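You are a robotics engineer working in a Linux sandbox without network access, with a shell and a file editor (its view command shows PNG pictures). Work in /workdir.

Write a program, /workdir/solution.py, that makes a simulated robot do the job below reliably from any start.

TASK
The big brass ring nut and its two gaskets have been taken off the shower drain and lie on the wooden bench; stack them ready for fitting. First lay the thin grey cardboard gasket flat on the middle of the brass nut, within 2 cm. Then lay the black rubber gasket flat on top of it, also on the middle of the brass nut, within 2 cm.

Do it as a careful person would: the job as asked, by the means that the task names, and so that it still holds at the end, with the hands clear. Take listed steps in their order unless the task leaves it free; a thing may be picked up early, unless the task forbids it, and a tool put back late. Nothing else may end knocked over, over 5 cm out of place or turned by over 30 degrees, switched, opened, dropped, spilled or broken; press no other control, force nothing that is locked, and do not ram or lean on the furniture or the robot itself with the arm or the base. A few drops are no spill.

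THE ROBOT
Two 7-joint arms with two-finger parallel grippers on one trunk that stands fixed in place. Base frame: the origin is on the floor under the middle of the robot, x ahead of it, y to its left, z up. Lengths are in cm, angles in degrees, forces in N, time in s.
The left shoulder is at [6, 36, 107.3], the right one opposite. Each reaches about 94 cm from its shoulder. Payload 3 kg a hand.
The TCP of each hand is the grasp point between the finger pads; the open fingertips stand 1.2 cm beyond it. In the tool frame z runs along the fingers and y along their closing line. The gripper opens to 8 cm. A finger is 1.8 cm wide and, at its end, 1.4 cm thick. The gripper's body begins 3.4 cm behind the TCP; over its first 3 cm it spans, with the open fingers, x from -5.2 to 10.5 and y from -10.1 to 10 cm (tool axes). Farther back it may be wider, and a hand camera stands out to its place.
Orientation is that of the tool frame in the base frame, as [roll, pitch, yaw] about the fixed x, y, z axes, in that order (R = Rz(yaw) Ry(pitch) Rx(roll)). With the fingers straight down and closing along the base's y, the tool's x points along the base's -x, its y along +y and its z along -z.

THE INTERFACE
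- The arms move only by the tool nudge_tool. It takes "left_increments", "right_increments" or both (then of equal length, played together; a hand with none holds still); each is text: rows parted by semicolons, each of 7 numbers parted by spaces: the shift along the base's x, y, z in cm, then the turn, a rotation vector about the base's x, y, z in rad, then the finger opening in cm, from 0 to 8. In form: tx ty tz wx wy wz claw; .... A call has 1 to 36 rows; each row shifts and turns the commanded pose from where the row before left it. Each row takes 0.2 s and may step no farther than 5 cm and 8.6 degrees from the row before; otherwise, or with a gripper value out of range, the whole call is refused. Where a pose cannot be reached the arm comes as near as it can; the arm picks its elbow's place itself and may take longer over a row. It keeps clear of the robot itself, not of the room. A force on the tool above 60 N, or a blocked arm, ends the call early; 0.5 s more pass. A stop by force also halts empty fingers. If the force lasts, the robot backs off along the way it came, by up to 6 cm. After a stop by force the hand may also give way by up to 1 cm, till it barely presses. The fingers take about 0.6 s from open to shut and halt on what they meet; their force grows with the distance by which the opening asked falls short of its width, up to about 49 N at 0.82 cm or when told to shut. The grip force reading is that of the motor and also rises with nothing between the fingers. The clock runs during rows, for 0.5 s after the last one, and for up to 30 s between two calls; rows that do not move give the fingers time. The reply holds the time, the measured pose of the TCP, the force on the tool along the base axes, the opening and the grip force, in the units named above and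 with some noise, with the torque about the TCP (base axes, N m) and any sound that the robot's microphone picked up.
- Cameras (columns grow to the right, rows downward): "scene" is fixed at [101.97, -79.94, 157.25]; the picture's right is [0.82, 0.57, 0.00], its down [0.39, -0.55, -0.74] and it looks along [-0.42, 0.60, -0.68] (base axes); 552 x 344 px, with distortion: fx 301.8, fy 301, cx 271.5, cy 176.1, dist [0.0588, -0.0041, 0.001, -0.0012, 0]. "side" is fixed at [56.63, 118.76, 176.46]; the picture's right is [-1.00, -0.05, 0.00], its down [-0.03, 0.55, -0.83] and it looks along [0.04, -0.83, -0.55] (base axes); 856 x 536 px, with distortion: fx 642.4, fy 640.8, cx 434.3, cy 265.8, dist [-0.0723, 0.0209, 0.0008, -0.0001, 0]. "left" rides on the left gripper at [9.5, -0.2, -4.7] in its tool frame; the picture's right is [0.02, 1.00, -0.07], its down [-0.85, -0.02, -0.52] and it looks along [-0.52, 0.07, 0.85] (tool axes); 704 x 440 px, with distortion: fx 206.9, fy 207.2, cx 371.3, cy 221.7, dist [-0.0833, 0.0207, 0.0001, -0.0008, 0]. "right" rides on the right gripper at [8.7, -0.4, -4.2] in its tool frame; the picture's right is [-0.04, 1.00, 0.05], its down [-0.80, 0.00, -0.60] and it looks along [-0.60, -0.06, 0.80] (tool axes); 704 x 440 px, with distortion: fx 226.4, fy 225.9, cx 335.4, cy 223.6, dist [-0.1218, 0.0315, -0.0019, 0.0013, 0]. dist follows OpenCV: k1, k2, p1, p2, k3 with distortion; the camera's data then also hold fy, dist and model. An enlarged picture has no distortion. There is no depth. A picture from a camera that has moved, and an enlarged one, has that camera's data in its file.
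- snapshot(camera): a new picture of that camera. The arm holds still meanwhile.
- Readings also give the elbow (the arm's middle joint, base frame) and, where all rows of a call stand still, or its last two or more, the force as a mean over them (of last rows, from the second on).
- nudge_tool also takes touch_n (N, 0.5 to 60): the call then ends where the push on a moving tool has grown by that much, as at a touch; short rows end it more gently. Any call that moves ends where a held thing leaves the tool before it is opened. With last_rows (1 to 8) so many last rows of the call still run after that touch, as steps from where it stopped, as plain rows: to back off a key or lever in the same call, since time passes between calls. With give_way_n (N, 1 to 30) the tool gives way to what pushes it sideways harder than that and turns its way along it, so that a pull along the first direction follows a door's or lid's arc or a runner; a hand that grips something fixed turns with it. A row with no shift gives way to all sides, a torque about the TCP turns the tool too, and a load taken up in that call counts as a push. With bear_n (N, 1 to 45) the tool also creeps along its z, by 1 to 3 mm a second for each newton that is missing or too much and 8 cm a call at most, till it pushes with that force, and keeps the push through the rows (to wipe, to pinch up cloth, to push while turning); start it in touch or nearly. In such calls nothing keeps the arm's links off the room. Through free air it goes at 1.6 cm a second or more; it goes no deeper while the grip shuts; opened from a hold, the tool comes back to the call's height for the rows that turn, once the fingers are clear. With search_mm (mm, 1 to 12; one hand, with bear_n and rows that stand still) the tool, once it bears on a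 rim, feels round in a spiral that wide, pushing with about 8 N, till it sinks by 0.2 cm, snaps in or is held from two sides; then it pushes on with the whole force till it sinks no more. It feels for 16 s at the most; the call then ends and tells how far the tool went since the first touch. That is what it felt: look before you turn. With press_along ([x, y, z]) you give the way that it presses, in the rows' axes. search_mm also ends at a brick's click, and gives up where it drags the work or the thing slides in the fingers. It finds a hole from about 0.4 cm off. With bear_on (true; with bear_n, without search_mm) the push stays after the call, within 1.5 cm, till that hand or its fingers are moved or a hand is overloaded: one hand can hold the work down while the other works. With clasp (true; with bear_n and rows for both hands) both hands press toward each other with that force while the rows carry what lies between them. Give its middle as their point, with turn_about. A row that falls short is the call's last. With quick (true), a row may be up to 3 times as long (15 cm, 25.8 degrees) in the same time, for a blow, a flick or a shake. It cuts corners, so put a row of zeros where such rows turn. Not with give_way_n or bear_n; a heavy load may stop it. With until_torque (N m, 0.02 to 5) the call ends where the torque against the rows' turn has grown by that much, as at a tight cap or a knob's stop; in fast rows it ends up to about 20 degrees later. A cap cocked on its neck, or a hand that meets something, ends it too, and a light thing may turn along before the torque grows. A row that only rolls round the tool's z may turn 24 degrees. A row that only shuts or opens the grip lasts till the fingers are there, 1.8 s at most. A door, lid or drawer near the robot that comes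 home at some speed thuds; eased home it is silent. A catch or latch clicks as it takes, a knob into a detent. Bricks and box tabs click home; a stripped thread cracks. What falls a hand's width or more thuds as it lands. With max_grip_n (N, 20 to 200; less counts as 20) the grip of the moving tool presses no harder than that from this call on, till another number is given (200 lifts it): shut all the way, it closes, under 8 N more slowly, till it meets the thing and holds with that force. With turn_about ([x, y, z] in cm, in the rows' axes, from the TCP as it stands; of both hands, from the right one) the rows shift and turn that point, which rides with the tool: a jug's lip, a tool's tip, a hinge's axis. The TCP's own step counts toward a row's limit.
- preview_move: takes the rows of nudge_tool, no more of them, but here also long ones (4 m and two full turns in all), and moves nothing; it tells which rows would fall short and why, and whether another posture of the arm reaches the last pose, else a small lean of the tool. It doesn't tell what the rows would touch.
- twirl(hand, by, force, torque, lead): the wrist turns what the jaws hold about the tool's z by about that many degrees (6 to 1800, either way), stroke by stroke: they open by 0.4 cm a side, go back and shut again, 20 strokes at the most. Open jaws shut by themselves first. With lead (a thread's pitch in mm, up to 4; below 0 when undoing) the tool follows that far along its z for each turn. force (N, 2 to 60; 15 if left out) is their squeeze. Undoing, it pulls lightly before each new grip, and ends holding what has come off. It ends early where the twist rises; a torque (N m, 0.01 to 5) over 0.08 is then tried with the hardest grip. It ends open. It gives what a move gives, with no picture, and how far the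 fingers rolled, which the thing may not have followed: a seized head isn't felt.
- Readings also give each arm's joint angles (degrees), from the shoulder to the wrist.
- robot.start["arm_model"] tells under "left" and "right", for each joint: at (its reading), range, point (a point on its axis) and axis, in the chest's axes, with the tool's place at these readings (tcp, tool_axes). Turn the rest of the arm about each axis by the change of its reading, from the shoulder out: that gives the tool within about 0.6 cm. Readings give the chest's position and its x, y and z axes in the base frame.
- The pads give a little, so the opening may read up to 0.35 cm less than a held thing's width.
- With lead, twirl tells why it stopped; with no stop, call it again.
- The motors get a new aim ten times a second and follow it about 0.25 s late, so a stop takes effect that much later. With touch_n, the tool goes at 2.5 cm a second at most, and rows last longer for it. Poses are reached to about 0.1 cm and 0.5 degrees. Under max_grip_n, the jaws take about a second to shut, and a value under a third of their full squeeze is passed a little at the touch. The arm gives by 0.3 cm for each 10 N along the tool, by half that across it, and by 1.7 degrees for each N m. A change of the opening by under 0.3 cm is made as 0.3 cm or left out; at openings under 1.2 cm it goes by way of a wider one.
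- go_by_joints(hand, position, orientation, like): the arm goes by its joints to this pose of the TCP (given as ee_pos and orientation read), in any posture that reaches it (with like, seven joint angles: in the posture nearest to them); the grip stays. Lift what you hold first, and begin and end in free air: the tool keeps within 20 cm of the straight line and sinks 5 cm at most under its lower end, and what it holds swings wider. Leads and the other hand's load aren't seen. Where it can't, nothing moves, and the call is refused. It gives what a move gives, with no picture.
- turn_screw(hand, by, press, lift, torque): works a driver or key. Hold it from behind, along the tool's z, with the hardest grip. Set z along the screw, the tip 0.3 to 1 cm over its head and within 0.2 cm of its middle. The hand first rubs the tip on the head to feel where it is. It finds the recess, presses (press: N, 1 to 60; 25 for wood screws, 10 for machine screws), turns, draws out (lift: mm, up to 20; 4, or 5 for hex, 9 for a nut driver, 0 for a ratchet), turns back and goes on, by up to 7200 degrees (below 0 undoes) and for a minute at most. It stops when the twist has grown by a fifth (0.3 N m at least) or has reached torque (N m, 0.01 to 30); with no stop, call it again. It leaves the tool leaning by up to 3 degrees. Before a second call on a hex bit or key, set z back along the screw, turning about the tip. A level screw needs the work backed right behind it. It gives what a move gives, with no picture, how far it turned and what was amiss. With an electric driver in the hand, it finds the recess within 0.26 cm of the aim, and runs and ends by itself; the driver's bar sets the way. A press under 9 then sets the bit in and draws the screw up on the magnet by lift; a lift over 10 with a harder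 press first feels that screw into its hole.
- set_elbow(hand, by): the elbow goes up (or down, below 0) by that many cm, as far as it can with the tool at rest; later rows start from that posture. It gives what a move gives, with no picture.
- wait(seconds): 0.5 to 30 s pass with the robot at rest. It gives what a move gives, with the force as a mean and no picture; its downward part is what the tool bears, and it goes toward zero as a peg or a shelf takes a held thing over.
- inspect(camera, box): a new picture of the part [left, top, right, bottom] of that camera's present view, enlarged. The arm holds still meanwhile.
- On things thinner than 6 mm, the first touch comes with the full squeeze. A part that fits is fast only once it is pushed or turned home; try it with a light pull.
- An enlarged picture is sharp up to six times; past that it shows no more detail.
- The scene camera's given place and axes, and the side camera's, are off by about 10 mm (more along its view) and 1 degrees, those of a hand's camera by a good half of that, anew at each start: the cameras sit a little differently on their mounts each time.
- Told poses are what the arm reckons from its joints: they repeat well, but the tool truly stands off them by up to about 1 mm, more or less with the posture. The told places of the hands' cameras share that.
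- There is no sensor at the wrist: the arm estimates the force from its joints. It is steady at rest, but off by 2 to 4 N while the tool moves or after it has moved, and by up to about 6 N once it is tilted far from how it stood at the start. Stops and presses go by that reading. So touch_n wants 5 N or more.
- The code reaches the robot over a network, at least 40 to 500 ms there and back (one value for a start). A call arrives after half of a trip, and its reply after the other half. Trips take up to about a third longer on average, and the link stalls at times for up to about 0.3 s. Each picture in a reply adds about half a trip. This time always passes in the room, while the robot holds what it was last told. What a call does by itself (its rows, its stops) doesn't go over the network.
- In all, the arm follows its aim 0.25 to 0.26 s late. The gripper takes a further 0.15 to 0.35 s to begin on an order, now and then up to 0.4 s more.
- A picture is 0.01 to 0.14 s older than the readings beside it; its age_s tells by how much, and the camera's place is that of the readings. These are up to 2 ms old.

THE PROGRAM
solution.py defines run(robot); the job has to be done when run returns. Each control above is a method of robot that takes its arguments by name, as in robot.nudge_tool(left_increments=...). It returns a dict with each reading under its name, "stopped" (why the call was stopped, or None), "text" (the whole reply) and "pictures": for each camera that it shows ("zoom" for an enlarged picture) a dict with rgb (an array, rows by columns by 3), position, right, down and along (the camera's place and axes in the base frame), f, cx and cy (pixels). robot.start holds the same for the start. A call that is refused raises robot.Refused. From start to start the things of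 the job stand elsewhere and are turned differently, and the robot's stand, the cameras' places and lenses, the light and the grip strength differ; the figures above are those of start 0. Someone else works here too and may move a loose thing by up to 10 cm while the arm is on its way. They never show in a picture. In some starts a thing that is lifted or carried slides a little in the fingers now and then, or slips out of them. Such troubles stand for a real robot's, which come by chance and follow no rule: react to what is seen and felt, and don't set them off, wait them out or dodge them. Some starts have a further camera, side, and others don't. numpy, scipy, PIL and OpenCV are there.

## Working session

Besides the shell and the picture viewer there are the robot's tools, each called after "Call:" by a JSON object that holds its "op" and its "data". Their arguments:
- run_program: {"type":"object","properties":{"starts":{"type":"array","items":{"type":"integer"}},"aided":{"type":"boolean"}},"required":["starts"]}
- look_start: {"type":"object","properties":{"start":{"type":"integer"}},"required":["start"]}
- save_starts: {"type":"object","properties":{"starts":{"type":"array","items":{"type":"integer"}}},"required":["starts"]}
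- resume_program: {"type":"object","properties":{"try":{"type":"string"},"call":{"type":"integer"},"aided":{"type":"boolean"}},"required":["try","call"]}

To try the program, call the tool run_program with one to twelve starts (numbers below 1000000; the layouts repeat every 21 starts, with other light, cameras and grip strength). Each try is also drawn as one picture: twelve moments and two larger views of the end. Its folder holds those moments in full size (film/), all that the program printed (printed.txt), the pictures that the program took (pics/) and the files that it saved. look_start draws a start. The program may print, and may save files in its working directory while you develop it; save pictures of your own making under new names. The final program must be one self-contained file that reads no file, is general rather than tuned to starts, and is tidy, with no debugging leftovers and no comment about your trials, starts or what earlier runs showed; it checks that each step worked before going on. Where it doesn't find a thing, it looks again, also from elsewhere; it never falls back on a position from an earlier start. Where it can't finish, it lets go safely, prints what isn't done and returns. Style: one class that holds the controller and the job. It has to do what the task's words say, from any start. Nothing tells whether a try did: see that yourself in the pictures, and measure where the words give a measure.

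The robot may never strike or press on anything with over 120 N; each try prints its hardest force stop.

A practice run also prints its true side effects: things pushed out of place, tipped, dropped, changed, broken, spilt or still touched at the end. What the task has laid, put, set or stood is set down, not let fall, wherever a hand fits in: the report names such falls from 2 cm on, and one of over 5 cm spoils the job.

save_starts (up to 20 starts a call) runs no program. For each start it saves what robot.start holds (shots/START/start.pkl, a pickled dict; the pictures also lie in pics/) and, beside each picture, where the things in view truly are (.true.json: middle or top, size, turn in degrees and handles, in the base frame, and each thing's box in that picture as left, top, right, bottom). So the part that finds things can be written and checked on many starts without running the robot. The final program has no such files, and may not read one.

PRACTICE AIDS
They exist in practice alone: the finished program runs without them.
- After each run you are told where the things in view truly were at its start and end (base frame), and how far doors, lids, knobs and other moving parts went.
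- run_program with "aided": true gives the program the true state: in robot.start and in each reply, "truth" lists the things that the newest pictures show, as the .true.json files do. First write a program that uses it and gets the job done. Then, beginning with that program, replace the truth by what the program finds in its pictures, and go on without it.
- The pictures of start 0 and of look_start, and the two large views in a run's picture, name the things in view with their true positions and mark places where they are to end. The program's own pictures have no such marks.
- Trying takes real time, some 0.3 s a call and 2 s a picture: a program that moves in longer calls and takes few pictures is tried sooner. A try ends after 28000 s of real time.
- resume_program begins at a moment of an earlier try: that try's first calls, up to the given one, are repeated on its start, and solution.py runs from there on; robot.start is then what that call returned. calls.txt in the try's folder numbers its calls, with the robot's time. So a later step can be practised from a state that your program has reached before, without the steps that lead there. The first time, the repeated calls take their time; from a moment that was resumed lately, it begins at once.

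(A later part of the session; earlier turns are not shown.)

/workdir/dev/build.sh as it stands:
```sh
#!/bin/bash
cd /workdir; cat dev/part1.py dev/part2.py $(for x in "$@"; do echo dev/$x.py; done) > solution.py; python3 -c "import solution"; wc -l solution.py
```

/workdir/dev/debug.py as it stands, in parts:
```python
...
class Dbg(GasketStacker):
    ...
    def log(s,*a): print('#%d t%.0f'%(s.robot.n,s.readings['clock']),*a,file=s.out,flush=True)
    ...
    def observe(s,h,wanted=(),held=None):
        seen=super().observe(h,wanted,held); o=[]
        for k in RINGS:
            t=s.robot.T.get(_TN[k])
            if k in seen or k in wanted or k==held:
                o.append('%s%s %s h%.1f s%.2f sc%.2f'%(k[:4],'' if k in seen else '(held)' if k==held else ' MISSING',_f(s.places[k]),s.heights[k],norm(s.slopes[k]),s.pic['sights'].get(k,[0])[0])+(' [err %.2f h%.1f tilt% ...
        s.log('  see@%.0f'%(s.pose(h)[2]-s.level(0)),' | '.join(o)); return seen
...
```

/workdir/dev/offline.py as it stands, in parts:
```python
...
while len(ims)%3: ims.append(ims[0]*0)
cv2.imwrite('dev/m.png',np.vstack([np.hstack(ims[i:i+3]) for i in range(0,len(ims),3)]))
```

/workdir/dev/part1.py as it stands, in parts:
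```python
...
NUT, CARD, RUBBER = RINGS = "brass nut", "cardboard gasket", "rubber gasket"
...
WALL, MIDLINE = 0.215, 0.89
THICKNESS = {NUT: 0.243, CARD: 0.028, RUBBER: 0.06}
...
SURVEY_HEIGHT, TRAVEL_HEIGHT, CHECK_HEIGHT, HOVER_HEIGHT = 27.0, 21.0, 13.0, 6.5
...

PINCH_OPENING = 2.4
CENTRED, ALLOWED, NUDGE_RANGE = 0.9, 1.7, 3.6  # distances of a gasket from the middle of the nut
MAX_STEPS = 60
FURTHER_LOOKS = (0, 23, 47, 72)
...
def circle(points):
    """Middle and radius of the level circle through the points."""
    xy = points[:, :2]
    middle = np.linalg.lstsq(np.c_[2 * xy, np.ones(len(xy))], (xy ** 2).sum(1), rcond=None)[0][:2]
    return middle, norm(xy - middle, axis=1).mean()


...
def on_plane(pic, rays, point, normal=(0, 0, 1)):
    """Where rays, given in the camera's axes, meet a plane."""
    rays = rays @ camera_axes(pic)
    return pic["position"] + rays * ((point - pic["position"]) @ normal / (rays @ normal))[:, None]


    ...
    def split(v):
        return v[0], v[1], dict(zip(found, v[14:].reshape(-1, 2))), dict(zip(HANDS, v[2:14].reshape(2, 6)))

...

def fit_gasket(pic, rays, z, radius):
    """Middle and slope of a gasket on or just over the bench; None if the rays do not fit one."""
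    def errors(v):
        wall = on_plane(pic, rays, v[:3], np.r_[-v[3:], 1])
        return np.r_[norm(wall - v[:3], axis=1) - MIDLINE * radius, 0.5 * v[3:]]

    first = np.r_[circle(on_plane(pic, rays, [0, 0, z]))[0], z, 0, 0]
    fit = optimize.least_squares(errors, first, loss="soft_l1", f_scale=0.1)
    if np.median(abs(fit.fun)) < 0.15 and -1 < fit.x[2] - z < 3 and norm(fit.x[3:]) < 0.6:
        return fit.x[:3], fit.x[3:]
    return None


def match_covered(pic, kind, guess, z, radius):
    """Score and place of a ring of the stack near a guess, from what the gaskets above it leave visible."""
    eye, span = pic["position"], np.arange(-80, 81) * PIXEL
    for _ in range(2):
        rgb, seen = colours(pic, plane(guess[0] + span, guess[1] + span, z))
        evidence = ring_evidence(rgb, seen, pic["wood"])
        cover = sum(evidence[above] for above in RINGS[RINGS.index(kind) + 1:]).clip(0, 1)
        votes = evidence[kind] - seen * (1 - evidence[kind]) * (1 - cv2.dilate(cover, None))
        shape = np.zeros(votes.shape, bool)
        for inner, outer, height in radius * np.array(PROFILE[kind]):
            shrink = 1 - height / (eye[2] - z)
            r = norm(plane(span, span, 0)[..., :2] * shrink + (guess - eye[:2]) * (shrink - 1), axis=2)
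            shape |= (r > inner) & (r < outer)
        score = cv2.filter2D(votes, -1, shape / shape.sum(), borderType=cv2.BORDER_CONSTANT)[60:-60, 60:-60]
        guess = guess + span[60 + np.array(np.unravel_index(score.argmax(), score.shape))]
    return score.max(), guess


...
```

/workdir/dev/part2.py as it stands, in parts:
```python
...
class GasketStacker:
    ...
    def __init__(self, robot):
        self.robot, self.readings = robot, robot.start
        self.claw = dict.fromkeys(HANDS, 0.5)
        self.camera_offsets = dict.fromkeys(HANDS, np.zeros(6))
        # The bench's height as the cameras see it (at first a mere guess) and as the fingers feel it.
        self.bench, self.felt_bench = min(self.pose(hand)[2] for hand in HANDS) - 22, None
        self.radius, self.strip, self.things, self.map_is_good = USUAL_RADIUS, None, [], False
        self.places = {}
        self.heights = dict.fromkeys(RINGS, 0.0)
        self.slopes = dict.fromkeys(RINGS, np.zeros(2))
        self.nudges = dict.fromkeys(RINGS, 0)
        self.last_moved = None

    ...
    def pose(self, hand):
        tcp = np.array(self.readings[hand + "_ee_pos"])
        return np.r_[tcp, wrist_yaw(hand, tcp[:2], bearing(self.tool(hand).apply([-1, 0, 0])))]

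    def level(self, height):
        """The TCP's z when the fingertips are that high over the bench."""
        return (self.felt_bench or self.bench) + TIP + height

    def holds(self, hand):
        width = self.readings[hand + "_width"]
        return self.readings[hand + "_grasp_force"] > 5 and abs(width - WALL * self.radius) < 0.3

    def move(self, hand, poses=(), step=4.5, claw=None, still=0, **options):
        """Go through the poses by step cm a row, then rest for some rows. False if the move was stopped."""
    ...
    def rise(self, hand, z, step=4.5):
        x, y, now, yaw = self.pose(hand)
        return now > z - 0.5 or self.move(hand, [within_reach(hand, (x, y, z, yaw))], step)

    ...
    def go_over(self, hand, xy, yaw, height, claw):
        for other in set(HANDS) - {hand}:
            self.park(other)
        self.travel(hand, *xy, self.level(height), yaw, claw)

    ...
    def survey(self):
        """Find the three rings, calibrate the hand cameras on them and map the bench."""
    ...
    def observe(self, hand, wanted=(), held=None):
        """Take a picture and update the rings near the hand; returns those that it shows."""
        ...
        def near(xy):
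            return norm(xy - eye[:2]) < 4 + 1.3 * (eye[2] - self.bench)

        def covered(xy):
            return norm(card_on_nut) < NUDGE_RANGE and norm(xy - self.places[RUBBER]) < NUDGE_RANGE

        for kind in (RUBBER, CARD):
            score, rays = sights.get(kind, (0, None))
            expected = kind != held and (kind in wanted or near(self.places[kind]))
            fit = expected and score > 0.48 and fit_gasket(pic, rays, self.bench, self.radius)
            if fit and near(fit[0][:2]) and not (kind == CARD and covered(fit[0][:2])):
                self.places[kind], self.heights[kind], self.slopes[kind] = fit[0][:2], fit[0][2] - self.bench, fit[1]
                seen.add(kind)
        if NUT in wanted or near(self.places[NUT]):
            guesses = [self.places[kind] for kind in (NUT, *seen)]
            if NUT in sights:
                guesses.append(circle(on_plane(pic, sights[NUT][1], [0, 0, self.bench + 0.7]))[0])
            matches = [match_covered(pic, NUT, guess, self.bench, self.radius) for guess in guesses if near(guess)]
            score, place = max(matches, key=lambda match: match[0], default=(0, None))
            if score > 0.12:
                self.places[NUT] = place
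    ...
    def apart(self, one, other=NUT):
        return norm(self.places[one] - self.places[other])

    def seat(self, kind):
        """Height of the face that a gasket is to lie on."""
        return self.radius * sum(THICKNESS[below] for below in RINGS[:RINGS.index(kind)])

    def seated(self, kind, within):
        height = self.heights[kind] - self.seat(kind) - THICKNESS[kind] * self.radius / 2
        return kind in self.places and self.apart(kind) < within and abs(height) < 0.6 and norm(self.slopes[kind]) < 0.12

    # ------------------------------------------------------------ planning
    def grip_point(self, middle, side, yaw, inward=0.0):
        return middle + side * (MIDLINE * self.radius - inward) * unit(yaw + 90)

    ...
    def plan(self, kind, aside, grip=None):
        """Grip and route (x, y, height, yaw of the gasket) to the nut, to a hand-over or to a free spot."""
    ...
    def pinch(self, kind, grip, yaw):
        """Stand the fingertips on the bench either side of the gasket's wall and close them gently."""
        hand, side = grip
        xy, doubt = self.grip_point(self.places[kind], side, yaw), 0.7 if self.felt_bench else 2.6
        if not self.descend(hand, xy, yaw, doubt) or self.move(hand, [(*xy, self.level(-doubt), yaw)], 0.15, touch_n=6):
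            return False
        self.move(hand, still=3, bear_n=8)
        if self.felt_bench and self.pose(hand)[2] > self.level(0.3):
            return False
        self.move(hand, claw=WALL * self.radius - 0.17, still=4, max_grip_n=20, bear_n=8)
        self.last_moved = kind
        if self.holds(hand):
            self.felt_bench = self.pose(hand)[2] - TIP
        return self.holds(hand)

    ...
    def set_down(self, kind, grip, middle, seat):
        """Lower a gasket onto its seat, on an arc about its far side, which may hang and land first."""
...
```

```bash
cd /workdir; cat > dev/rep.py <<'E'
import sys,glob,pickle,os,re; sys.path.insert(0,'/workdir'); import numpy as np, cv2
TN={'cardboard gasket':'cardboard gasket','brass nut':'brass lock nut','rubber gasket':'flat rubber gasket'}
def shots(run):
    P=sorted(glob.glob(f'/workdir/runs/{run}/p[0-9]*.pkl'))
    F=[f for f in sorted(glob.glob(f'/workdir/runs/{run}/pics/*.png')) if not os.path.basename(f).startswith('000') and re.search('left|right',f)]
    assert len(P)==len(F),(run,len(P),len(F))
    return {int(os.path.basename(p)[1:-4]):(p,f) for p,f in zip(P,F)}
def load(run,n):
    p,f=shots(run)[n]; d=pickle.load(open(p,'rb')); rgb=cv2.imread(f)[:,:,::-1].copy()
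    d['pic'].update(rgb=rgb,clear=np.unpackbits(d['clear'])[:rgb.shape[0]*rgb.shape[1]].reshape(rgb.shape[:2])); d['file']=f
    d['T']={k:d['T'].get(v) for k,v in TN.items()}; return d
E
cat > /tmp/a.py <<'E'
import sys; sys.path.insert(0,'dev'); from rep import *; from solution import *
for run,n,k in [('012_start19',46,CARD),('012_start19',49,CARD),('012_start19',83,CARD),('012_start19',65,CARD),('012_start5',47,CARD),('012_start0',86,CARD),('012_start8',46,CARD),('012_start8',86,RUBBER),('012_start8',89,RUBBER),('012_start8',99,RUBBER),('012_start8',102,RUBBER)]:
    d=load(run,n); pic=d['pic']; sc,rays=pic['sights'][k]; z=d['bench']; radius=d['radius']
    def errors(v):
        wall = on_plane(pic, rays, v[:3], np.r_[-v[3:], 1])
        return np.r_[norm(wall - v[:3], axis=1) - MIDLINE * radius, 0.5 * v[3:]]
    first = np.r_[circle(on_plane(pic, rays, [0, 0, z]))[0], z, 0, 0]
    fit = optimize.least_squares(errors, first, loss="soft_l1", f_scale=0.1)
    print(run,n,k,round(sc,2),len(rays),np.round(fit.x-[0,0,z,0,0],2),round(np.median(abs(fit.fun)),3),np.round(np.array(d['T'][k]['centre'])-[0,0,z],2), 'eye',np.round(pic['position']-[0,0,z],1), round(norm(fit.x[:2]-pic['position'][:2]),1),round(4+1.3*(pic['position'][2]-z),1),d['file'][-14:])
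E
python3 /tmp/a.py
```

```text
012_start19 46 cardboard gasket 0.85 48 [69.04  7.49  1.17  0.18  1.81] 0.029 [69.2   8.5   1.75] eye [68.5 -2.4 19.3] 9.9 29.0 s/061_left.png
012_start19 49 cardboard gasket 0.8 48 [ 6.925e+01  8.500e+00  1.660e+00 -4.000e-02  1.000e-02] 0.021 [69.2   8.5   1.75] eye [86.5 13.6 33.2] 18.0 47.2 s/065_left.png
012_start19 83 cardboard gasket 0.83 48 [69.46 10.29  1.17 -0.52 -1.67] 0.016 [69.1   9.3   1.75] eye [72.5 19.6 19.3] 9.8 29.1 s/107_left.png
012_start19 65 cardboard gasket 0.47 24 [ 6.752e+01  1.481e+01  9.000e-01  6.000e-02 -1.700e-01] 0.013 [67.4  14.7   1.35] eye [58.6 -5.4 19. ] 22.1 28.7 /085_right.png
012_start5 47 cardboard gasket 0.78 46 [ 7.513e+01 -1.089e+01  1.850e+00 -4.000e-02 -2.000e-02] 0.025 [ 75.1  -10.9    1.37] eye [ 66.5 -12.5  18.1] 8.7 27.5 /057_right.png
012_start0 86 cardboard gasket 0.74 48 [ 78.45 -15.21   1.19  -1.35  -1.52] 0.019 [ 77.6 -16.2   1.5] eye [85.  -7.9 18.2] 9.8 27.6 /110_right.png
012_start8 46 cardboard gasket 0.91 48 [ 5.892e+01  1.258e+01  1.600e+00 -1.000e-02 -2.000e-02] 0.014 [59.   12.7   1.47] eye [58.3  3.3 18.3] 9.3 27.8 s/060_left.png
012_start8 86 rubber gasket 0.65 43 [59.03 12.92  0.45 -1.03 -0.28] 0.049 [58.5  12.8   1.67] eye [68.  15.2 18.4] 9.3 27.9 s/110_left.png
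012_start8 89 rubber gasket 0.52 30 [58.51 12.84  0.75 -0.12  0.09] 0.063 [58.5  12.8   1.67] eye [75.1 12.1 32.2] 16.6 45.8 s/113_left.png
012_start8 99 rubber gasket 0.77 43 [59.95 12.49  0.72 -0.9  -1.05] 0.056 [59.5  12.1   1.67] eye [66.  19.4 18.4] 9.2 27.9 s/125_left.png
012_start8 102 rubber gasket 0.68 48 [5.984e+01 1.205e+01 1.470e+00 3.000e-02 8.000e-02] 0.107 [59.5  12.1   1.67] eye [74.9 12.2 32.3] 15.1 46.0 s/129_left.png
```

```bash
cd /workdir; python3 - <<'E'
import re
p=open('dev/part1.py').read()
old=p[p.index("def fit_gasket"):p.index("def match_covered")]
new='''def fit_gasket(pic, rays, z, radius):
    """Middle and slope of a gasket on or just over the bench; None if the rays do not fit one."""
    def errors(v, stiffness):
        wall = on_plane(pic, rays, v[:3], np.r_[-v[3:], 1])
        return np.r_[norm(wall - v[:3], axis=1) - MIDLINE * radius, stiffness * v[3:]]

    # Two tilts of a circle look alike; a level fit first leads to the flatter one.
    v = np.r_[circle(on_plane(pic, rays, [0, 0, z]))[0], z, 0, 0]
    v = optimize.least_squares(errors, v, args=[30]).x
    v = optimize.least_squares(errors, v, args=[0.7], loss="soft_l1", f_scale=0.1, x_scale=[1, 1, 1, 0.1, 0.1]).x
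    if np.median(abs(errors(v, 0))) < 0.15 and -1 < v[2] - z < 3.2 and norm(v[3:]) < 0.6:
        return v[:2], norm(v[3:])
    return None


'''
open('dev/part1.py','w').write(p.replace(old,new))
p=open('dev/part2.py').read()
p=p.replace('''        self.heights = dict.fromkeys(RINGS, 0.0)
        self.slopes = dict.fromkeys(RINGS, np.zeros(2))
''','''        self.slopes = dict.fromkeys(RINGS, 0.0)
''')
p=p.replace('''            if fit and near(fit[0][:2]) and not (kind == CARD and covered(fit[0][:2])):
                self.places[kind], self.heights[kind], self.slopes[kind] = fit[0][:2], fit[0][2] - self.bench, fit[1]
''','''            if fit and near(fit[0]) and not (kind == CARD and covered(fit[0])):
                self.places[kind], self.slopes[kind] = fit
''')
p=p.replace('''        height = self.heights[kind] - self.seat(kind) - THICKNESS[kind] * self.radius / 2
        return kind in self.places and self.apart(kind) < within and abs(height) < 0.6 and norm(self.slopes[kind]) < 0.12
''','''        return kind in self.places and self.apart(kind) < within and self.slopes[kind] < 0.16
''')
p=p.replace("claw=WALL * self.radius - 0.17,","claw=WALL * self.radius - SQUEEZE[kind],")
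open('dev/part2.py','w').write(p)
p=open('dev/part1.py').read()
p=p.replace("PINCH_OPENING = 2.4\n","PINCH_OPENING = 2.4\nSQUEEZE = {CARD: 0.17, RUBBER: 0.3}\n")
open('dev/part1.py','w').write(p)
p=open('dev/debug.py').read()
p=p.replace("'%s%s %s h%.1f s%.2f sc%.2f'","'%s%s %s s%.2f sc%.2f'").replace("s.heights[k],norm(s.slopes[k])","s.slopes[k]")
open('dev/debug.py','w').write(p)
E
cat > dev/exp1.py <<'E'

def run(robot):
    s=Dbg(robot); s.survey()
    for i in range(10):
        SQUEEZE[RUBBER]=(0.17,0.3,0.45,0.7,0.3)[i%5]
        grip,route=s.plan(RUBBER,False); (h,side),yaw=grip,route[0,3]+(i//5)*7
        xy=s.grip_point(s.places[RUBBER],side,yaw)
        if i==0: s.go_over(h,xy,yaw,TRAVEL_HEIGHT,PINCH_OPENING)
        s.move(h,[(*xy,s.level(HOVER_HEIGHT),yaw)]); s.observe(h,[RUBBER]); s.log('SQ',SQUEEZE[RUBBER])
        s.pinch(RUBBER,grip,yaw); mid=s.places[RUBBER]; x,y,z,_=s.pose(h)
        s.move(h,[(x,y,s.level(7.5),yaw)],1.2); s.observe(h,[],RUBBER); s.log('  g',s.readings[h+'_grasp_force'],s.readings[h+'_width'],'POSE',s.pose(h).tolist(),side,s.level(0))
        s.move(h,[(x+3,y,s.level(7.5),yaw),(x,y,s.level(7.5),yaw)]*2,2.8,still=8); s.observe(h,[],RUBBER); s.log('  g',s.readings[h+'_grasp_force'],s.readings[h+'_width'],'POSE',s.pose(h).tolist(),side,s.level(0))
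        if s.holds(h): s.set_down(RUBBER,grip,mid,0)
        s.move(h,claw=PINCH_OPENING,still=3); s.rise(h,s.level(HOVER_HEIGHT))
E
dev/build.sh debug exp1; cat > /tmp/a.py <<'E'
import sys; sys.path.insert(0,'dev'); from rep import *; from solution import *
for run,n,k in [('012_start19',46,CARD),('012_start19',49,CARD),('012_start19',83,CARD),('012_start19',65,CARD),('012_start5',47,CARD),('012_start0',86,CARD),('012_start0',71,CARD),('012_start0',75,CARD),('012_start8',46,CARD),('012_start8',86,RUBBER),('012_start8',89,RUBBER),('012_start8',99,RUBBER),('012_start8',102,RUBBER)]:
    d=load(run,n); pic=d['pic']; sc,rays=pic['sights'][k]
    print(run,n,k,fit_gasket(pic,rays,d['bench'],d['radius']),d['T'][k]['centre'])
E
python3 /tmp/a.py
```

```text
929 solution.py
012_start19 46 cardboard gasket (array([69.14671685,  8.41807629]), np.float64(0.027643864124364363)) [69.2, 8.5, 83.9]
012_start19 49 cardboard gasket (array([69.24857558,  8.49854554]), np.float64(0.037034733344021235)) [69.2, 8.5, 83.9]
012_start19 83 cardboard gasket (array([69.18272833,  9.39263811]), np.float64(0.015521881002027315)) [69.1, 9.3, 83.9]
012_start19 65 cardboard gasket (array([67.51724619, 14.79690436]), np.float64(0.18382354709306079)) [67.4, 14.7, 83.5]
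012_start5 47 cardboard gasket (array([ 75.13188511, -10.88653517]), np.float64(0.04238924860642594)) [75.1, -10.9, 79.7]
012_start0 86 cardboard gasket (array([ 77.77728401, -15.98698847]), np.float64(0.010385278903589269)) [77.6, -16.2, 85.7]
012_start0 71 cardboard gasket (array([ 73.63965158, -12.3452263 ]), np.float64(0.16216765429996716)) [73.6, -12.5, 85.3]
012_start0 75 cardboard gasket (array([ 73.68301052, -12.32678999]), np.float64(0.1873003424727905)) [73.6, -12.5, 85.3]
012_start8 46 cardboard gasket (array([58.9232845 , 12.58138178]), np.float64(0.021877314950021393)) [59.0, 12.7, 74.9]
012_start8 86 rubber gasket (array([58.53961945, 12.76934689]), np.float64(0.16065758883643239)) [58.5, 12.8, 75.1]
012_start8 89 rubber gasket (array([58.50581117, 12.84259373]), np.float64(0.14623798583189476)) [58.5, 12.8, 75.1]
012_start8 99 rubber gasket (array([59.52149119, 11.95877727]), np.float64(0.06159776604507985)) [59.5, 12.1, 75.1]
012_start8 102 rubber gasket (array([59.83848944, 12.04569785]), np.float64(0.0884239677762566)) [59.5, 12.1, 75.1]
```

Call:
{"op": "run_program", "data": {"starts": [19,5,10], "aided": true}}

```text
start 19: the program ran to its end; ended at 330 s after 164 calls; force stops 0; side effects: none; picture: runs/013_start19/film.png
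truly, at the start (base frame, cm): cardboard gasket middle [69.8, 59.5, 82.6], turned -11.0 degrees; brass lock nut middle [69.0, 8.6, 83.2], turned -113.0 degrees; flat rubber gasket middle [75.9, -9.3, 82.7], turned -160.0 degrees
truly, at the end (base frame, cm): cardboard gasket middle [69.8, 59.5, 82.6], turned -11.0 degrees; brass lock nut middle [69.0, 8.6, 83.2], turned -113.0 degrees; flat rubber gasket middle [76.8, -8.5, 82.7], turned -161.0 degrees; long pvc pipe middle [79.0, -28.6, 90.5], turned -93.0 degrees

start 5: the program ran to its end; ended at 289 s after 164 calls; force stops 0; side effects: none; picture: runs/013_start5/film.png
truly, at the start (base frame, cm): cardboard gasket middle [61.2, 5.1, 75.2], turned -133.0 degrees; brass lock nut middle [74.8, -10.9, 75.8], turned -117.0 degrees; flat rubber gasket middle [58.1, -13.7, 75.3], turned 71.0 degrees; lid middle [62.8, -37.1, 84.8], turned -66.0 degrees; washing soda tub middle [62.8, -37.1, 80.0], turned -66.0 degrees
truly, at the end (base frame, cm): cardboard gasket middle [61.2, 5.1, 75.2], turned -133.0 degrees; brass lock nut middle [74.8, -10.9, 75.8], turned -117.0 degrees; flat rubber gasket middle [58.8, -12.2, 75.3], turned 85.0 degrees; lid middle [62.8, -37.1, 84.8], turned -66.0 degrees; washing soda tub middle [62.8, -37.1, 80.0], turned -66.0 degrees

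start 10: the program ran to its end; ended at 289 s after 164 calls; force stops 0; side effects: none; picture: runs/013_start10/film.png
truly, at the start (base frame, cm): cardboard gasket middle [59.9, 8.5, 75.1], turned 139.0 degrees; brass lock nut middle [70.2, -14.4, 75.6], turned -128.0 degrees; flat rubber gasket middle [65.1, -33.2, 75.1], turned 152.0 degrees; long pvc pipe middle [59.9, -50.4, 82.1], turned -2.0 degrees; short pvc pipe middle [77.7, -44.5, 79.8], turned -133.0 degrees
truly, at the end (base frame, cm): cardboard gasket middle [59.9, 8.5, 75.1], turned 139.0 degrees; brass lock nut middle [70.2, -14.4, 75.6], turned -128.0 degrees; flat rubber gasket middle [65.3, -33.3, 75.1], turned 146.0 degrees; long pvc pipe middle [59.9, -50.4, 82.1], turned -2.0 degrees; short pvc pipe middle [77.7, -44.5, 79.8], turned -133.0 degrees; glued solid-surface test panel middle [84.8, -73.7, 75.6], turned -34.0 degrees
```

```bash
cd /workdir; cat > /tmp/b.py <<'E'
import re,sys
for r in sys.argv[1:]:
    t=open(f'runs/{r}/log.txt').read(); print(r)
    for b in t.split('SQ ')[1:]:
        print(b.split()[0],re.findall(r'pinch (.*)',b),re.findall(r'held\).*?\[err (.*?)\]',b),re.findall(r'  g (\S+ \S+)',b),re.findall('STOP.{60}',b))
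E
python3 /tmp/b.py 013_start19 013_start5 013_start10; head -3 runs/013_start5/log.txt
```

```text
013_start19
0.17 ['ok z 83.67 w 1.27 g 10.2'] ['0.44 h5.5 tilt23', '0.44 h5.9 tilt24'] ['8.9 1.25', '9.4 1.25'] []
0.3 ['ok z 83.67 w 1.25 g 15.5'] ['0.39 h5.5 tilt24', '0.29 h5.9 tilt24'] ['14.5 1.23', '14.9 1.23'] []
0.45 ['ok z 83.67 w 1.25 g 16.4'] ['0.48 h5.4 tilt24', '0.38 h5.9 tilt24'] ['16.3 1.25', '16.0 1.23'] []
0.7 ['ok z 83.68 w 1.25 g 16.6'] ['0.39 h5.6 tilt24', '0.29 h5.9 tilt24'] ['15.7 1.25', '16.6 1.25'] []
0.3 ['ok z 83.66 w 1.25 g 13.9'] ['0.40 h5.4 tilt24', '0.22 h6.0 tilt24'] ['14.3 1.25', '14.2 1.25'] []
0.17 ['ok z 83.69 w 1.25 g 9.2'] ['0.45 h5.5 tilt24', '0.36 h5.8 tilt24'] ['9.2 1.25', '8.9 1.25'] []
0.3 ['ok z 83.69 w 1.23 g 14.6'] ['0.37 h5.4 tilt25', '0.27 h5.9 tilt24'] ['14.6 1.23', '14.4 1.23'] []
0.45 ['ok z 83.68 w 1.23 g 15.9'] ['0.37 h5.5 tilt24', '0.27 h6.0 tilt23'] ['15.9 1.23', '16.2 1.23'] []
0.7 ['ok z 83.67 w 1.23 g 16.5'] ['0.45 h5.5 tilt24', '0.33 h5.9 tilt24'] ['16.1 1.23', '16.4 1.23'] []
0.3 ['ok z 83.66 w 1.23 g 14.6'] ['0.41 h5.5 tilt24', '0.32 h5.8 tilt24'] ['14.3 1.23', '14.4 1.23'] []
013_start5
0.17 ['ok z 76.42 w 1.13 g 14.8'] ['0.17 h5.9 tilt19', '0.29 h6.4 tilt19'] ['14.7 1.13', '14.3 1.13'] []
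0.3 ['ok z 76.38 w 1.11 g 15.7'] ['0.24 h6.1 tilt19', '0.29 h6.3 tilt19'] ['16.3 1.11', '16.0 1.11'] []
0.45 ['ok z 76.41 w 1.13 g 17.1'] ['0.27 h6.0 tilt19', '0.21 h6.4 tilt19'] ['17.5 1.13', '16.9 1.13'] []
0.7 ['ok z 76.40 w 1.13 g 17.6'] ['0.23 h6.1 tilt19', '0.23 h6.4 tilt19'] ['17.2 1.13', '17.8 1.13'] []
0.3 ['ok z 76.38 w 1.13 g 16.4'] ['0.09 h6.0 tilt19', '0.19 h6.3 tilt19'] ['16.0 1.13', '16.6 1.13'] []
0.17 ['ok z 76.38 w 1.13 g 15.2'] ['0.14 h6.0 tilt19', '0.14 h6.3 tilt19'] ['15.5 1.13', '15.9 1.13'] []
0.3 ['ok z 76.37 w 1.13 g 17.1'] ['0.16 h6.0 tilt19', '0.16 h6.4 tilt19'] ['17.5 1.13', '17.0 1.13'] []
0.45 ['ok z 76.41 w 1.11 g 17.5'] ['0.20 h6.0 tilt19', '0.34 h6.4 tilt19'] ['17.4 1.11', '18.4 1.11'] []
0.7 ['ok z 76.40 w 1.13 g 17.3'] ['0.17 h6.0 tilt19', '0.31 h6.3 tilt19'] ['17.5 1.13', '17.4 1.13'] []
0.3 ['ok z 76.38 w 1.11 g 24.7'] ['0.23 h6.0 tilt19', '0.28 h6.4 tilt18'] ['24.8 1.11', '24.3 1.11'] []
013_start10
0.17 ['ok z 76.21 w 1.13 g 17.4'] ['0.56 h5.5 tilt30', '0.52 h5.9 tilt30'] ['10.1 1.09', '10.8 1.09'] []
0.3 ['ok z 76.19 w 1.11 g 22.4'] ['0.46 h5.6 tilt27', '0.43 h6.0 tilt27'] ['20.0 1.07', '20.4 1.07'] ['STOP stopped in row 17 (right hand): the force on the tool chang']
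0.45 ['ok z 76.21 w 1.11 g 24.5'] ['0.12 h6.8 tilt5', '0.31 h6.0 tilt28'] ['24.6 1.11', '22.4 1.07'] ['STOP stopped in row 17 (right hand): the force on the tool chang']
0.7 ['ok z 76.22 w 1.11 g 20.5'] ['0.07 h7.2 tilt2', '0.13 h7.6 tilt2'] ['20.9 1.11', '20.3 1.11'] []
0.3 ['ok z 76.23 w 1.11 g 22.9'] ['0.51 h5.4 tilt28', '0.39 h6.0 tilt28'] ['23.0 1.11', '21.0 1.07'] ['STOP stopped in row 17 (right hand): the force on the tool chang']
0.17 ['ok z 76.19 w 1.09 g 21.8'] ['0.22 h6.3 tilt22', '0.19 h6.7 tilt21'] ['22.1 1.09', '21.8 1.09'] []
0.3 ['ok z 76.20 w 1.09 g 15.4'] ['0.24 h6.3 tilt21', '0.10 h6.7 tilt21'] ['15.7 1.09', '16.2 1.09'] []
0.45 ['ok z 76.21 w 1.09 g 24.2'] ['0.19 h6.3 tilt21', '0.17 h6.7 tilt21'] ['23.7 1.09', '24.1 1.09'] []
0.7 ['ok z 76.18 w 1.11 g 17.3'] ['0.24 h6.3 tilt22', '0.17 h6.7 tilt22'] ['16.8 1.11', '16.3 1.11'] []
0.3 ['ok z 76.22 w 1.11 g 21.4'] ['0.16 h6.4 tilt22', '0.26 h6.6 tilt23'] ['21.4 1.11', '21.0 1.11'] []
#32 t51 map z 74.84 R 5.12 {'bras': [74.9, -10.9], 'card': [61.4, 5.1], 'rubb': [58.3, -13.7]} strip [-6.5, 53.0, 83.0] [[63.0, -37.0, 6.2, 11.0, 0.0]] cpu 6.2
#32 t51 PLAN rubb  ('right', 1) 12 [57.9, -13.5, 4.8, 0.0] -> [74.9, -10.9, 6.3, 0.0] top 6 edge 6.1 cpu 0.0
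#36 t69   see@6 card [61.4, 5.1] s0.00 sc0.93 [err 0.16 h0.4 tilt0] | rubb [58.3, -13.6] s0.02 sc0.94 [err 0.23 h0.5 tilt0]
```

Call:
{"op": "run_program", "data": {"starts": [8,0,11], "aided": true}}

```text
start 8: the program ran to its end; ended at 330 s after 160 calls; force stops 0; side effects: none; picture: runs/014_start8/film.png
truly, at the start (base frame, cm): cardboard gasket middle [53.3, 32.1, 73.7], turned -162.0 degrees; brass lock nut middle [58.9, 12.6, 74.2], turned 47.0 degrees; flat rubber gasket middle [67.6, -3.4, 73.8], turned 162.0 degrees; lid middle [73.3, -23.3, 82.9], turned 51.0 degrees; washing soda tub middle [73.3, -23.3, 78.3], turned 51.0 degrees; flat screwdriver middle [85.7, 64.3, 75.1], turned 11.0 degrees
truly, at the end (base frame, cm): cardboard gasket middle [53.3, 32.1, 73.7], turned -162.0 degrees; brass lock nut middle [58.9, 12.6, 74.2], turned 47.0 degrees; flat rubber gasket middle [68.4, -4.7, 73.8], turned 170.0 degrees; lid middle [73.3, -23.3, 82.9], turned 51.0 degrees; washing soda tub middle [73.3, -23.3, 78.3], turned 51.0 degrees; flat steel drain key middle [101.2, 12.4, 83.2], turned -139.0 degrees; ribbed rubber pipe seal middle [101.5, 12.1, 80.9], turned -134.0 degrees; brass shower drain middle [101.5, 12.1, 82.0], turned -134.0 degrees; inner caulking nut middle [101.5, 12.1, 82.5], turned -134.0 degrees; steel drain strainer middle [101.5, 12.1, 84.4], turned -134.0 degrees

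start 0: the program ran to its end; ended at 301 s after 155 calls; force stops 0; side effects: flat rubber gasket was let fall 3 cm into its place; picture: runs/014_start0/film.png
truly, at the start (base frame, cm): cardboard gasket middle [71.2, 27.1, 84.3], turned 121.0 degrees; brass lock nut middle [77.6, -16.3, 84.9], turned 126.0 degrees; flat rubber gasket middle [73.7, -51.6, 84.4], turned -110.0 degrees
truly, at the end (base frame, cm): cardboard gasket middle [71.2, 27.1, 84.3], turned 121.0 degrees; brass lock nut middle [77.6, -16.3, 84.9], turned 126.0 degrees; flat rubber gasket middle [75.9, -59.5, 84.4], turned -112.0 degrees; glued solid-surface test panel middle [99.8, -71.5, 84.9], turned -55.0 degrees; red nozzle cap middle [111.5, -54.2, 87.1], turned -90.0 degrees

start 11: the program ran to its end; ended at 267 s after 155 calls; force stops 0; side effects: none; picture: runs/014_start11/film.png
truly, at the start (base frame, cm): cardboard gasket middle [64.5, 30.0, 75.6], turned 146.0 degrees; brass lock nut middle [62.0, 1.4, 76.1], turned -169.0 degrees; flat rubber gasket middle [73.1, -44.6, 75.7], turned 137.0 degrees; medium pvc pipe middle [63.0, -19.4, 81.3], turned 31.0 degrees; long pvc pipe middle [74.1, -23.9, 82.7], turned 21.0 degrees
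truly, at the end (base frame, cm): cardboard gasket middle [64.5, 30.0, 75.6], turned 146.0 degrees; brass lock nut middle [62.0, 1.4, 76.1], turned -169.0 degrees; flat rubber gasket middle [62.6, -38.4, 75.7], turned 152.0 degrees; medium pvc pipe middle [63.0, -19.4, 81.3], turned 31.0 degrees; long pvc pipe middle [74.1, -23.9, 82.7], turned 21.0 degrees; glued solid-surface test panel middle [90.6, -65.9, 76.1], turned -97.0 degrees
```

```bash
cd /workdir; python3 /tmp/b.py 014_start8 014_start0 014_start11 | sed 's/(right hand): the held thing left the/LOST/g; s/(left hand): the held thing left the/LOST/g; s/STOP stopped in//g'
```

```text
014_start8
0.17 ['ok z 74.86 w 1.12 g 5.7'] ['0.63 h6.0 tilt34', '0.42 h6.3 tilt33'] ['5.4 1.12', '5.6 1.12'] []
0.3 ['ok z 74.87 w 1.12 g 11.4'] ['0.48 h6.1 tilt34', '0.40 h6.3 tilt33'] ['10.5 1.12', '10.4 1.09'] []
0.45 ['ok z 74.85 w 1.09 g 12.2'] ['0.56 h6.1 tilt34', '0.43 h6.5 tilt33'] ['12.1 1.09', '12.2 1.09'] []
0.7 ['ok z 74.85 w 1.09 g 18.1'] ['0.48 h6.2 tilt33', '0.35 h6.4 tilt33'] ['17.8 1.09', '18.0 1.09'] []
0.3 ['ok z 74.86 w 1.09 g 9.0'] ['0.58 h6.0 tilt33', '0.36 h6.4 tilt34'] ['8.8 1.09', '9.4 1.09'] [' row 13 LOST too']
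0.17 ['MISS z 74.87 w 1.12 g 3.7'] ['0.42 h6.0 tilt34', '0.41 h6.4 tilt34'] ['3.8 1.12', '4.3 1.12'] []
0.3 ['ok z 74.85 w 1.12 g 10.1'] ['1.13 h0.2 tilt0', '1.13 h0.2 tilt0'] ['0.0 0.71', '0.0 0.71'] [' row 7 LOST tool']
0.45 ['ok z 74.85 w 1.12 g 13.8'] ['0.23 h6.4 tilt21', '0.16 h6.8 tilt22'] ['13.9 1.12', '13.1 1.12'] [' row 9 LOST tool']
0.7 ['ok z 74.87 w 1.09 g 20.5'] ['0.08 h6.2 tilt18', '0.17 h6.4 tilt18'] ['21.0 1.09', '20.5 1.09'] []
0.3 ['ok z 74.87 w 1.12 g 11.0'] ['0.13 h6.2 tilt18', '0.10 h6.7 tilt18'] ['11.6 1.12', '11.0 1.09'] [' row 17 LOST too']
014_start0
0.17 ['ok z 85.57 w 1.23 g 9.5'] ['0.96 h5.2 tilt37', '0.89 h5.6 tilt37'] ['9.6 1.23', '9.5 1.23'] []
0.3 ['ok z 85.56 w 1.23 g 15.3'] ['1.05 h5.1 tilt37', '0.98 h5.5 tilt37'] ['15.2 1.23', '15.2 1.23'] []
0.45 ['ok z 85.57 w 1.23 g 17.8'] ['2.29 h0.0 tilt0', '2.29 h0.0 tilt0'] ['0.1 1.29', '0.3 0.88'] [' row 1 LOST tool']
0.7 ['ok z 85.56 w 1.23 g 17.3'] ['0.82 h5.1 tilt37', '0.88 h5.5 tilt37'] ['16.7 1.23', '17.0 1.23'] [' row 3 LOST tool']
0.3 ['ok z 85.57 w 1.26 g 16.4'] ['1.00 h0.0 tilt0', '1.00 h0.0 tilt0'] ['0.0 0.94', '0.0 0.94'] [' row 7 LOST tool']
0.17 ['ok z 85.56 w 1.26 g 16.3'] ['0.89 h5.2 tilt37', '0.94 h5.5 tilt37'] ['15.3 1.23', '16.0 1.23'] []
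0.3 ['ok z 85.57 w 1.26 g 15.5'] ['0.56 h5.4 tilt24', '0.42 h5.9 tilt24'] ['15.7 1.23', '15.5 1.26'] []
0.45 ['ok z 85.55 w 1.23 g 17.3'] ['3.68 h0.1 tilt0', '3.68 h0.1 tilt0'] ['0.0 0.88', '0.0 0.88'] [' row 7 LOST tool']
0.7 ['ok z 85.56 w 1.23 g 16.6'] ['0.57 h5.2 tilt27', '0.58 h5.6 tilt27'] ['17.2 1.23', '17.0 1.23'] []
0.3 ['ok z 85.55 w 1.23 g 15.9'] ['1.68 h0.1 tilt0', '1.68 h0.1 tilt0'] ['0.1 0.91', '0.1 0.91'] [' row 7 LOST tool']
014_start11
0.17 ['ok z 76.70 w 1.1 g 33.4'] ['4.68 h0.2 tilt0', '4.68 h0.2 tilt0'] ['0.1 0.91', '0.1 0.91'] [' row 7 LOST tool']
0.3 ['ok z 76.70 w 1.1 g 17.8'] ['0.21 h6.0 tilt19', '0.13 h6.3 tilt19'] ['17.2 1.1', '17.0 1.1'] []
0.45 ['ok z 76.70 w 1.1 g 30.2'] ['0.52 h5.5 tilt28', '0.38 h5.7 tilt28'] ['19.1 1.14', '19.1 1.14'] []
0.7 ['ok z 76.69 w 1.14 g 21.5'] ['0.62 h0.2 tilt0', '0.62 h0.2 tilt0'] ['0.1 0.3', '0.1 0.3'] [' row 7 LOST tool']
0.3 ['ok z 76.67 w 1.1 g 30.2'] ['0.28 h6.0 tilt20', '0.28 h6.4 tilt19'] ['30.0 1.1', '30.0 1.1'] [' row 11 LOST too']
0.17 ['MISS z 76.69 w 1.18 g 0.0'] ['0.10 h0.2 tilt0', '0.10 h0.2 tilt0'] ['0.1 1.52', '0.0 1.1'] []
0.3 ['ok z 76.71 w 1.14 g 21.6'] ['0.23 h6.0 tilt19', '5.53 h0.2 tilt0'] ['21.5 1.1', '0.0 0.91'] [' row 7 LOST tool']
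0.45 ['ok z 76.68 w 1.1 g 30.8'] ['1.49 h0.2 tilt0', '1.49 h0.2 tilt0'] ['0.0 0.87', '0.0 0.72'] [' row 7 LOST tool']
0.7 ['ok z 76.70 w 1.1 g 30.1'] ['0.28 h6.0 tilt20', '0.15 h6.4 tilt20'] ['29.8 1.1', '30.7 1.1'] []
0.3 ['ok z 76.71 w 1.14 g 21.6'] ['0.32 h6.0 tilt19', '0.10 h6.4 tilt19'] ['21.2 1.14', '20.7 1.14'] []
```

```bash
cd /workdir; cat > /tmp/c.py <<'E'
import sys; sys.path.insert(0,'dev'); from rep import *
ims=[]
for run,want in [('014_start0',37),('014_start0',24),('014_start8',34),('014_start8',18),('013_start10',2),('013_start10',30)]:
    for n in shots(run):
        d=load(run,n); t=d['T']['rubber gasket']
        if t and t['tilt']==want:
            im=d['pic']['rgb'][:,:,::-1].copy(); cv2.putText(im,f'{run} {n} {want}',(5,20),0,0.6,(0,0,255),2); ims.append(im); print(t); break
cv2.imwrite('dev/m.png',np.vstack([np.hstack(ims[i:i+2]) for i in (0,2,4)]))
E
python3 /tmp/c.py
```

```text
{'name': 'flat rubber gasket', 'centre': [74.4, -52.1, 89.6], 'size': [11.5, 11.5, 0.4], 'yaw': -123.0, 'tilt': 37, 'foot_top_z': [86.0, 93.2]}
{'name': 'flat rubber gasket', 'centre': [76.0, -55.5, 89.8], 'size': [11.5, 11.5, 0.4], 'yaw': -115.0, 'tilt': 24, 'foot_top_z': [87.9, 91.8]}
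{'name': 'flat rubber gasket', 'centre': [67.5, -4.0, 79.7], 'size': [10.0, 10.0, 0.3], 'yaw': 161.0, 'tilt': 34, 'foot_top_z': [76.8, 82.6]}
{'name': 'flat rubber gasket', 'centre': [67.3, -5.0, 79.9], 'size': [10.0, 10.0, 0.3], 'yaw': 158.0, 'tilt': 18, 'foot_top_z': [78.6, 81.3]}
{'name': 'flat rubber gasket', 'centre': [65.1, -33.2, 82.2], 'size': [10.2, 10.2, 0.3], 'yaw': 150.0, 'tilt': 2, 'foot_top_z': [81.9, 82.6]}
{'name': 'flat rubber gasket', 'centre': [64.7, -33.4, 80.5], 'size': [10.2, 10.2, 0.3], 'yaw': 145.0, 'tilt': 30, 'foot_top_z': [78.2, 82.8]}
```

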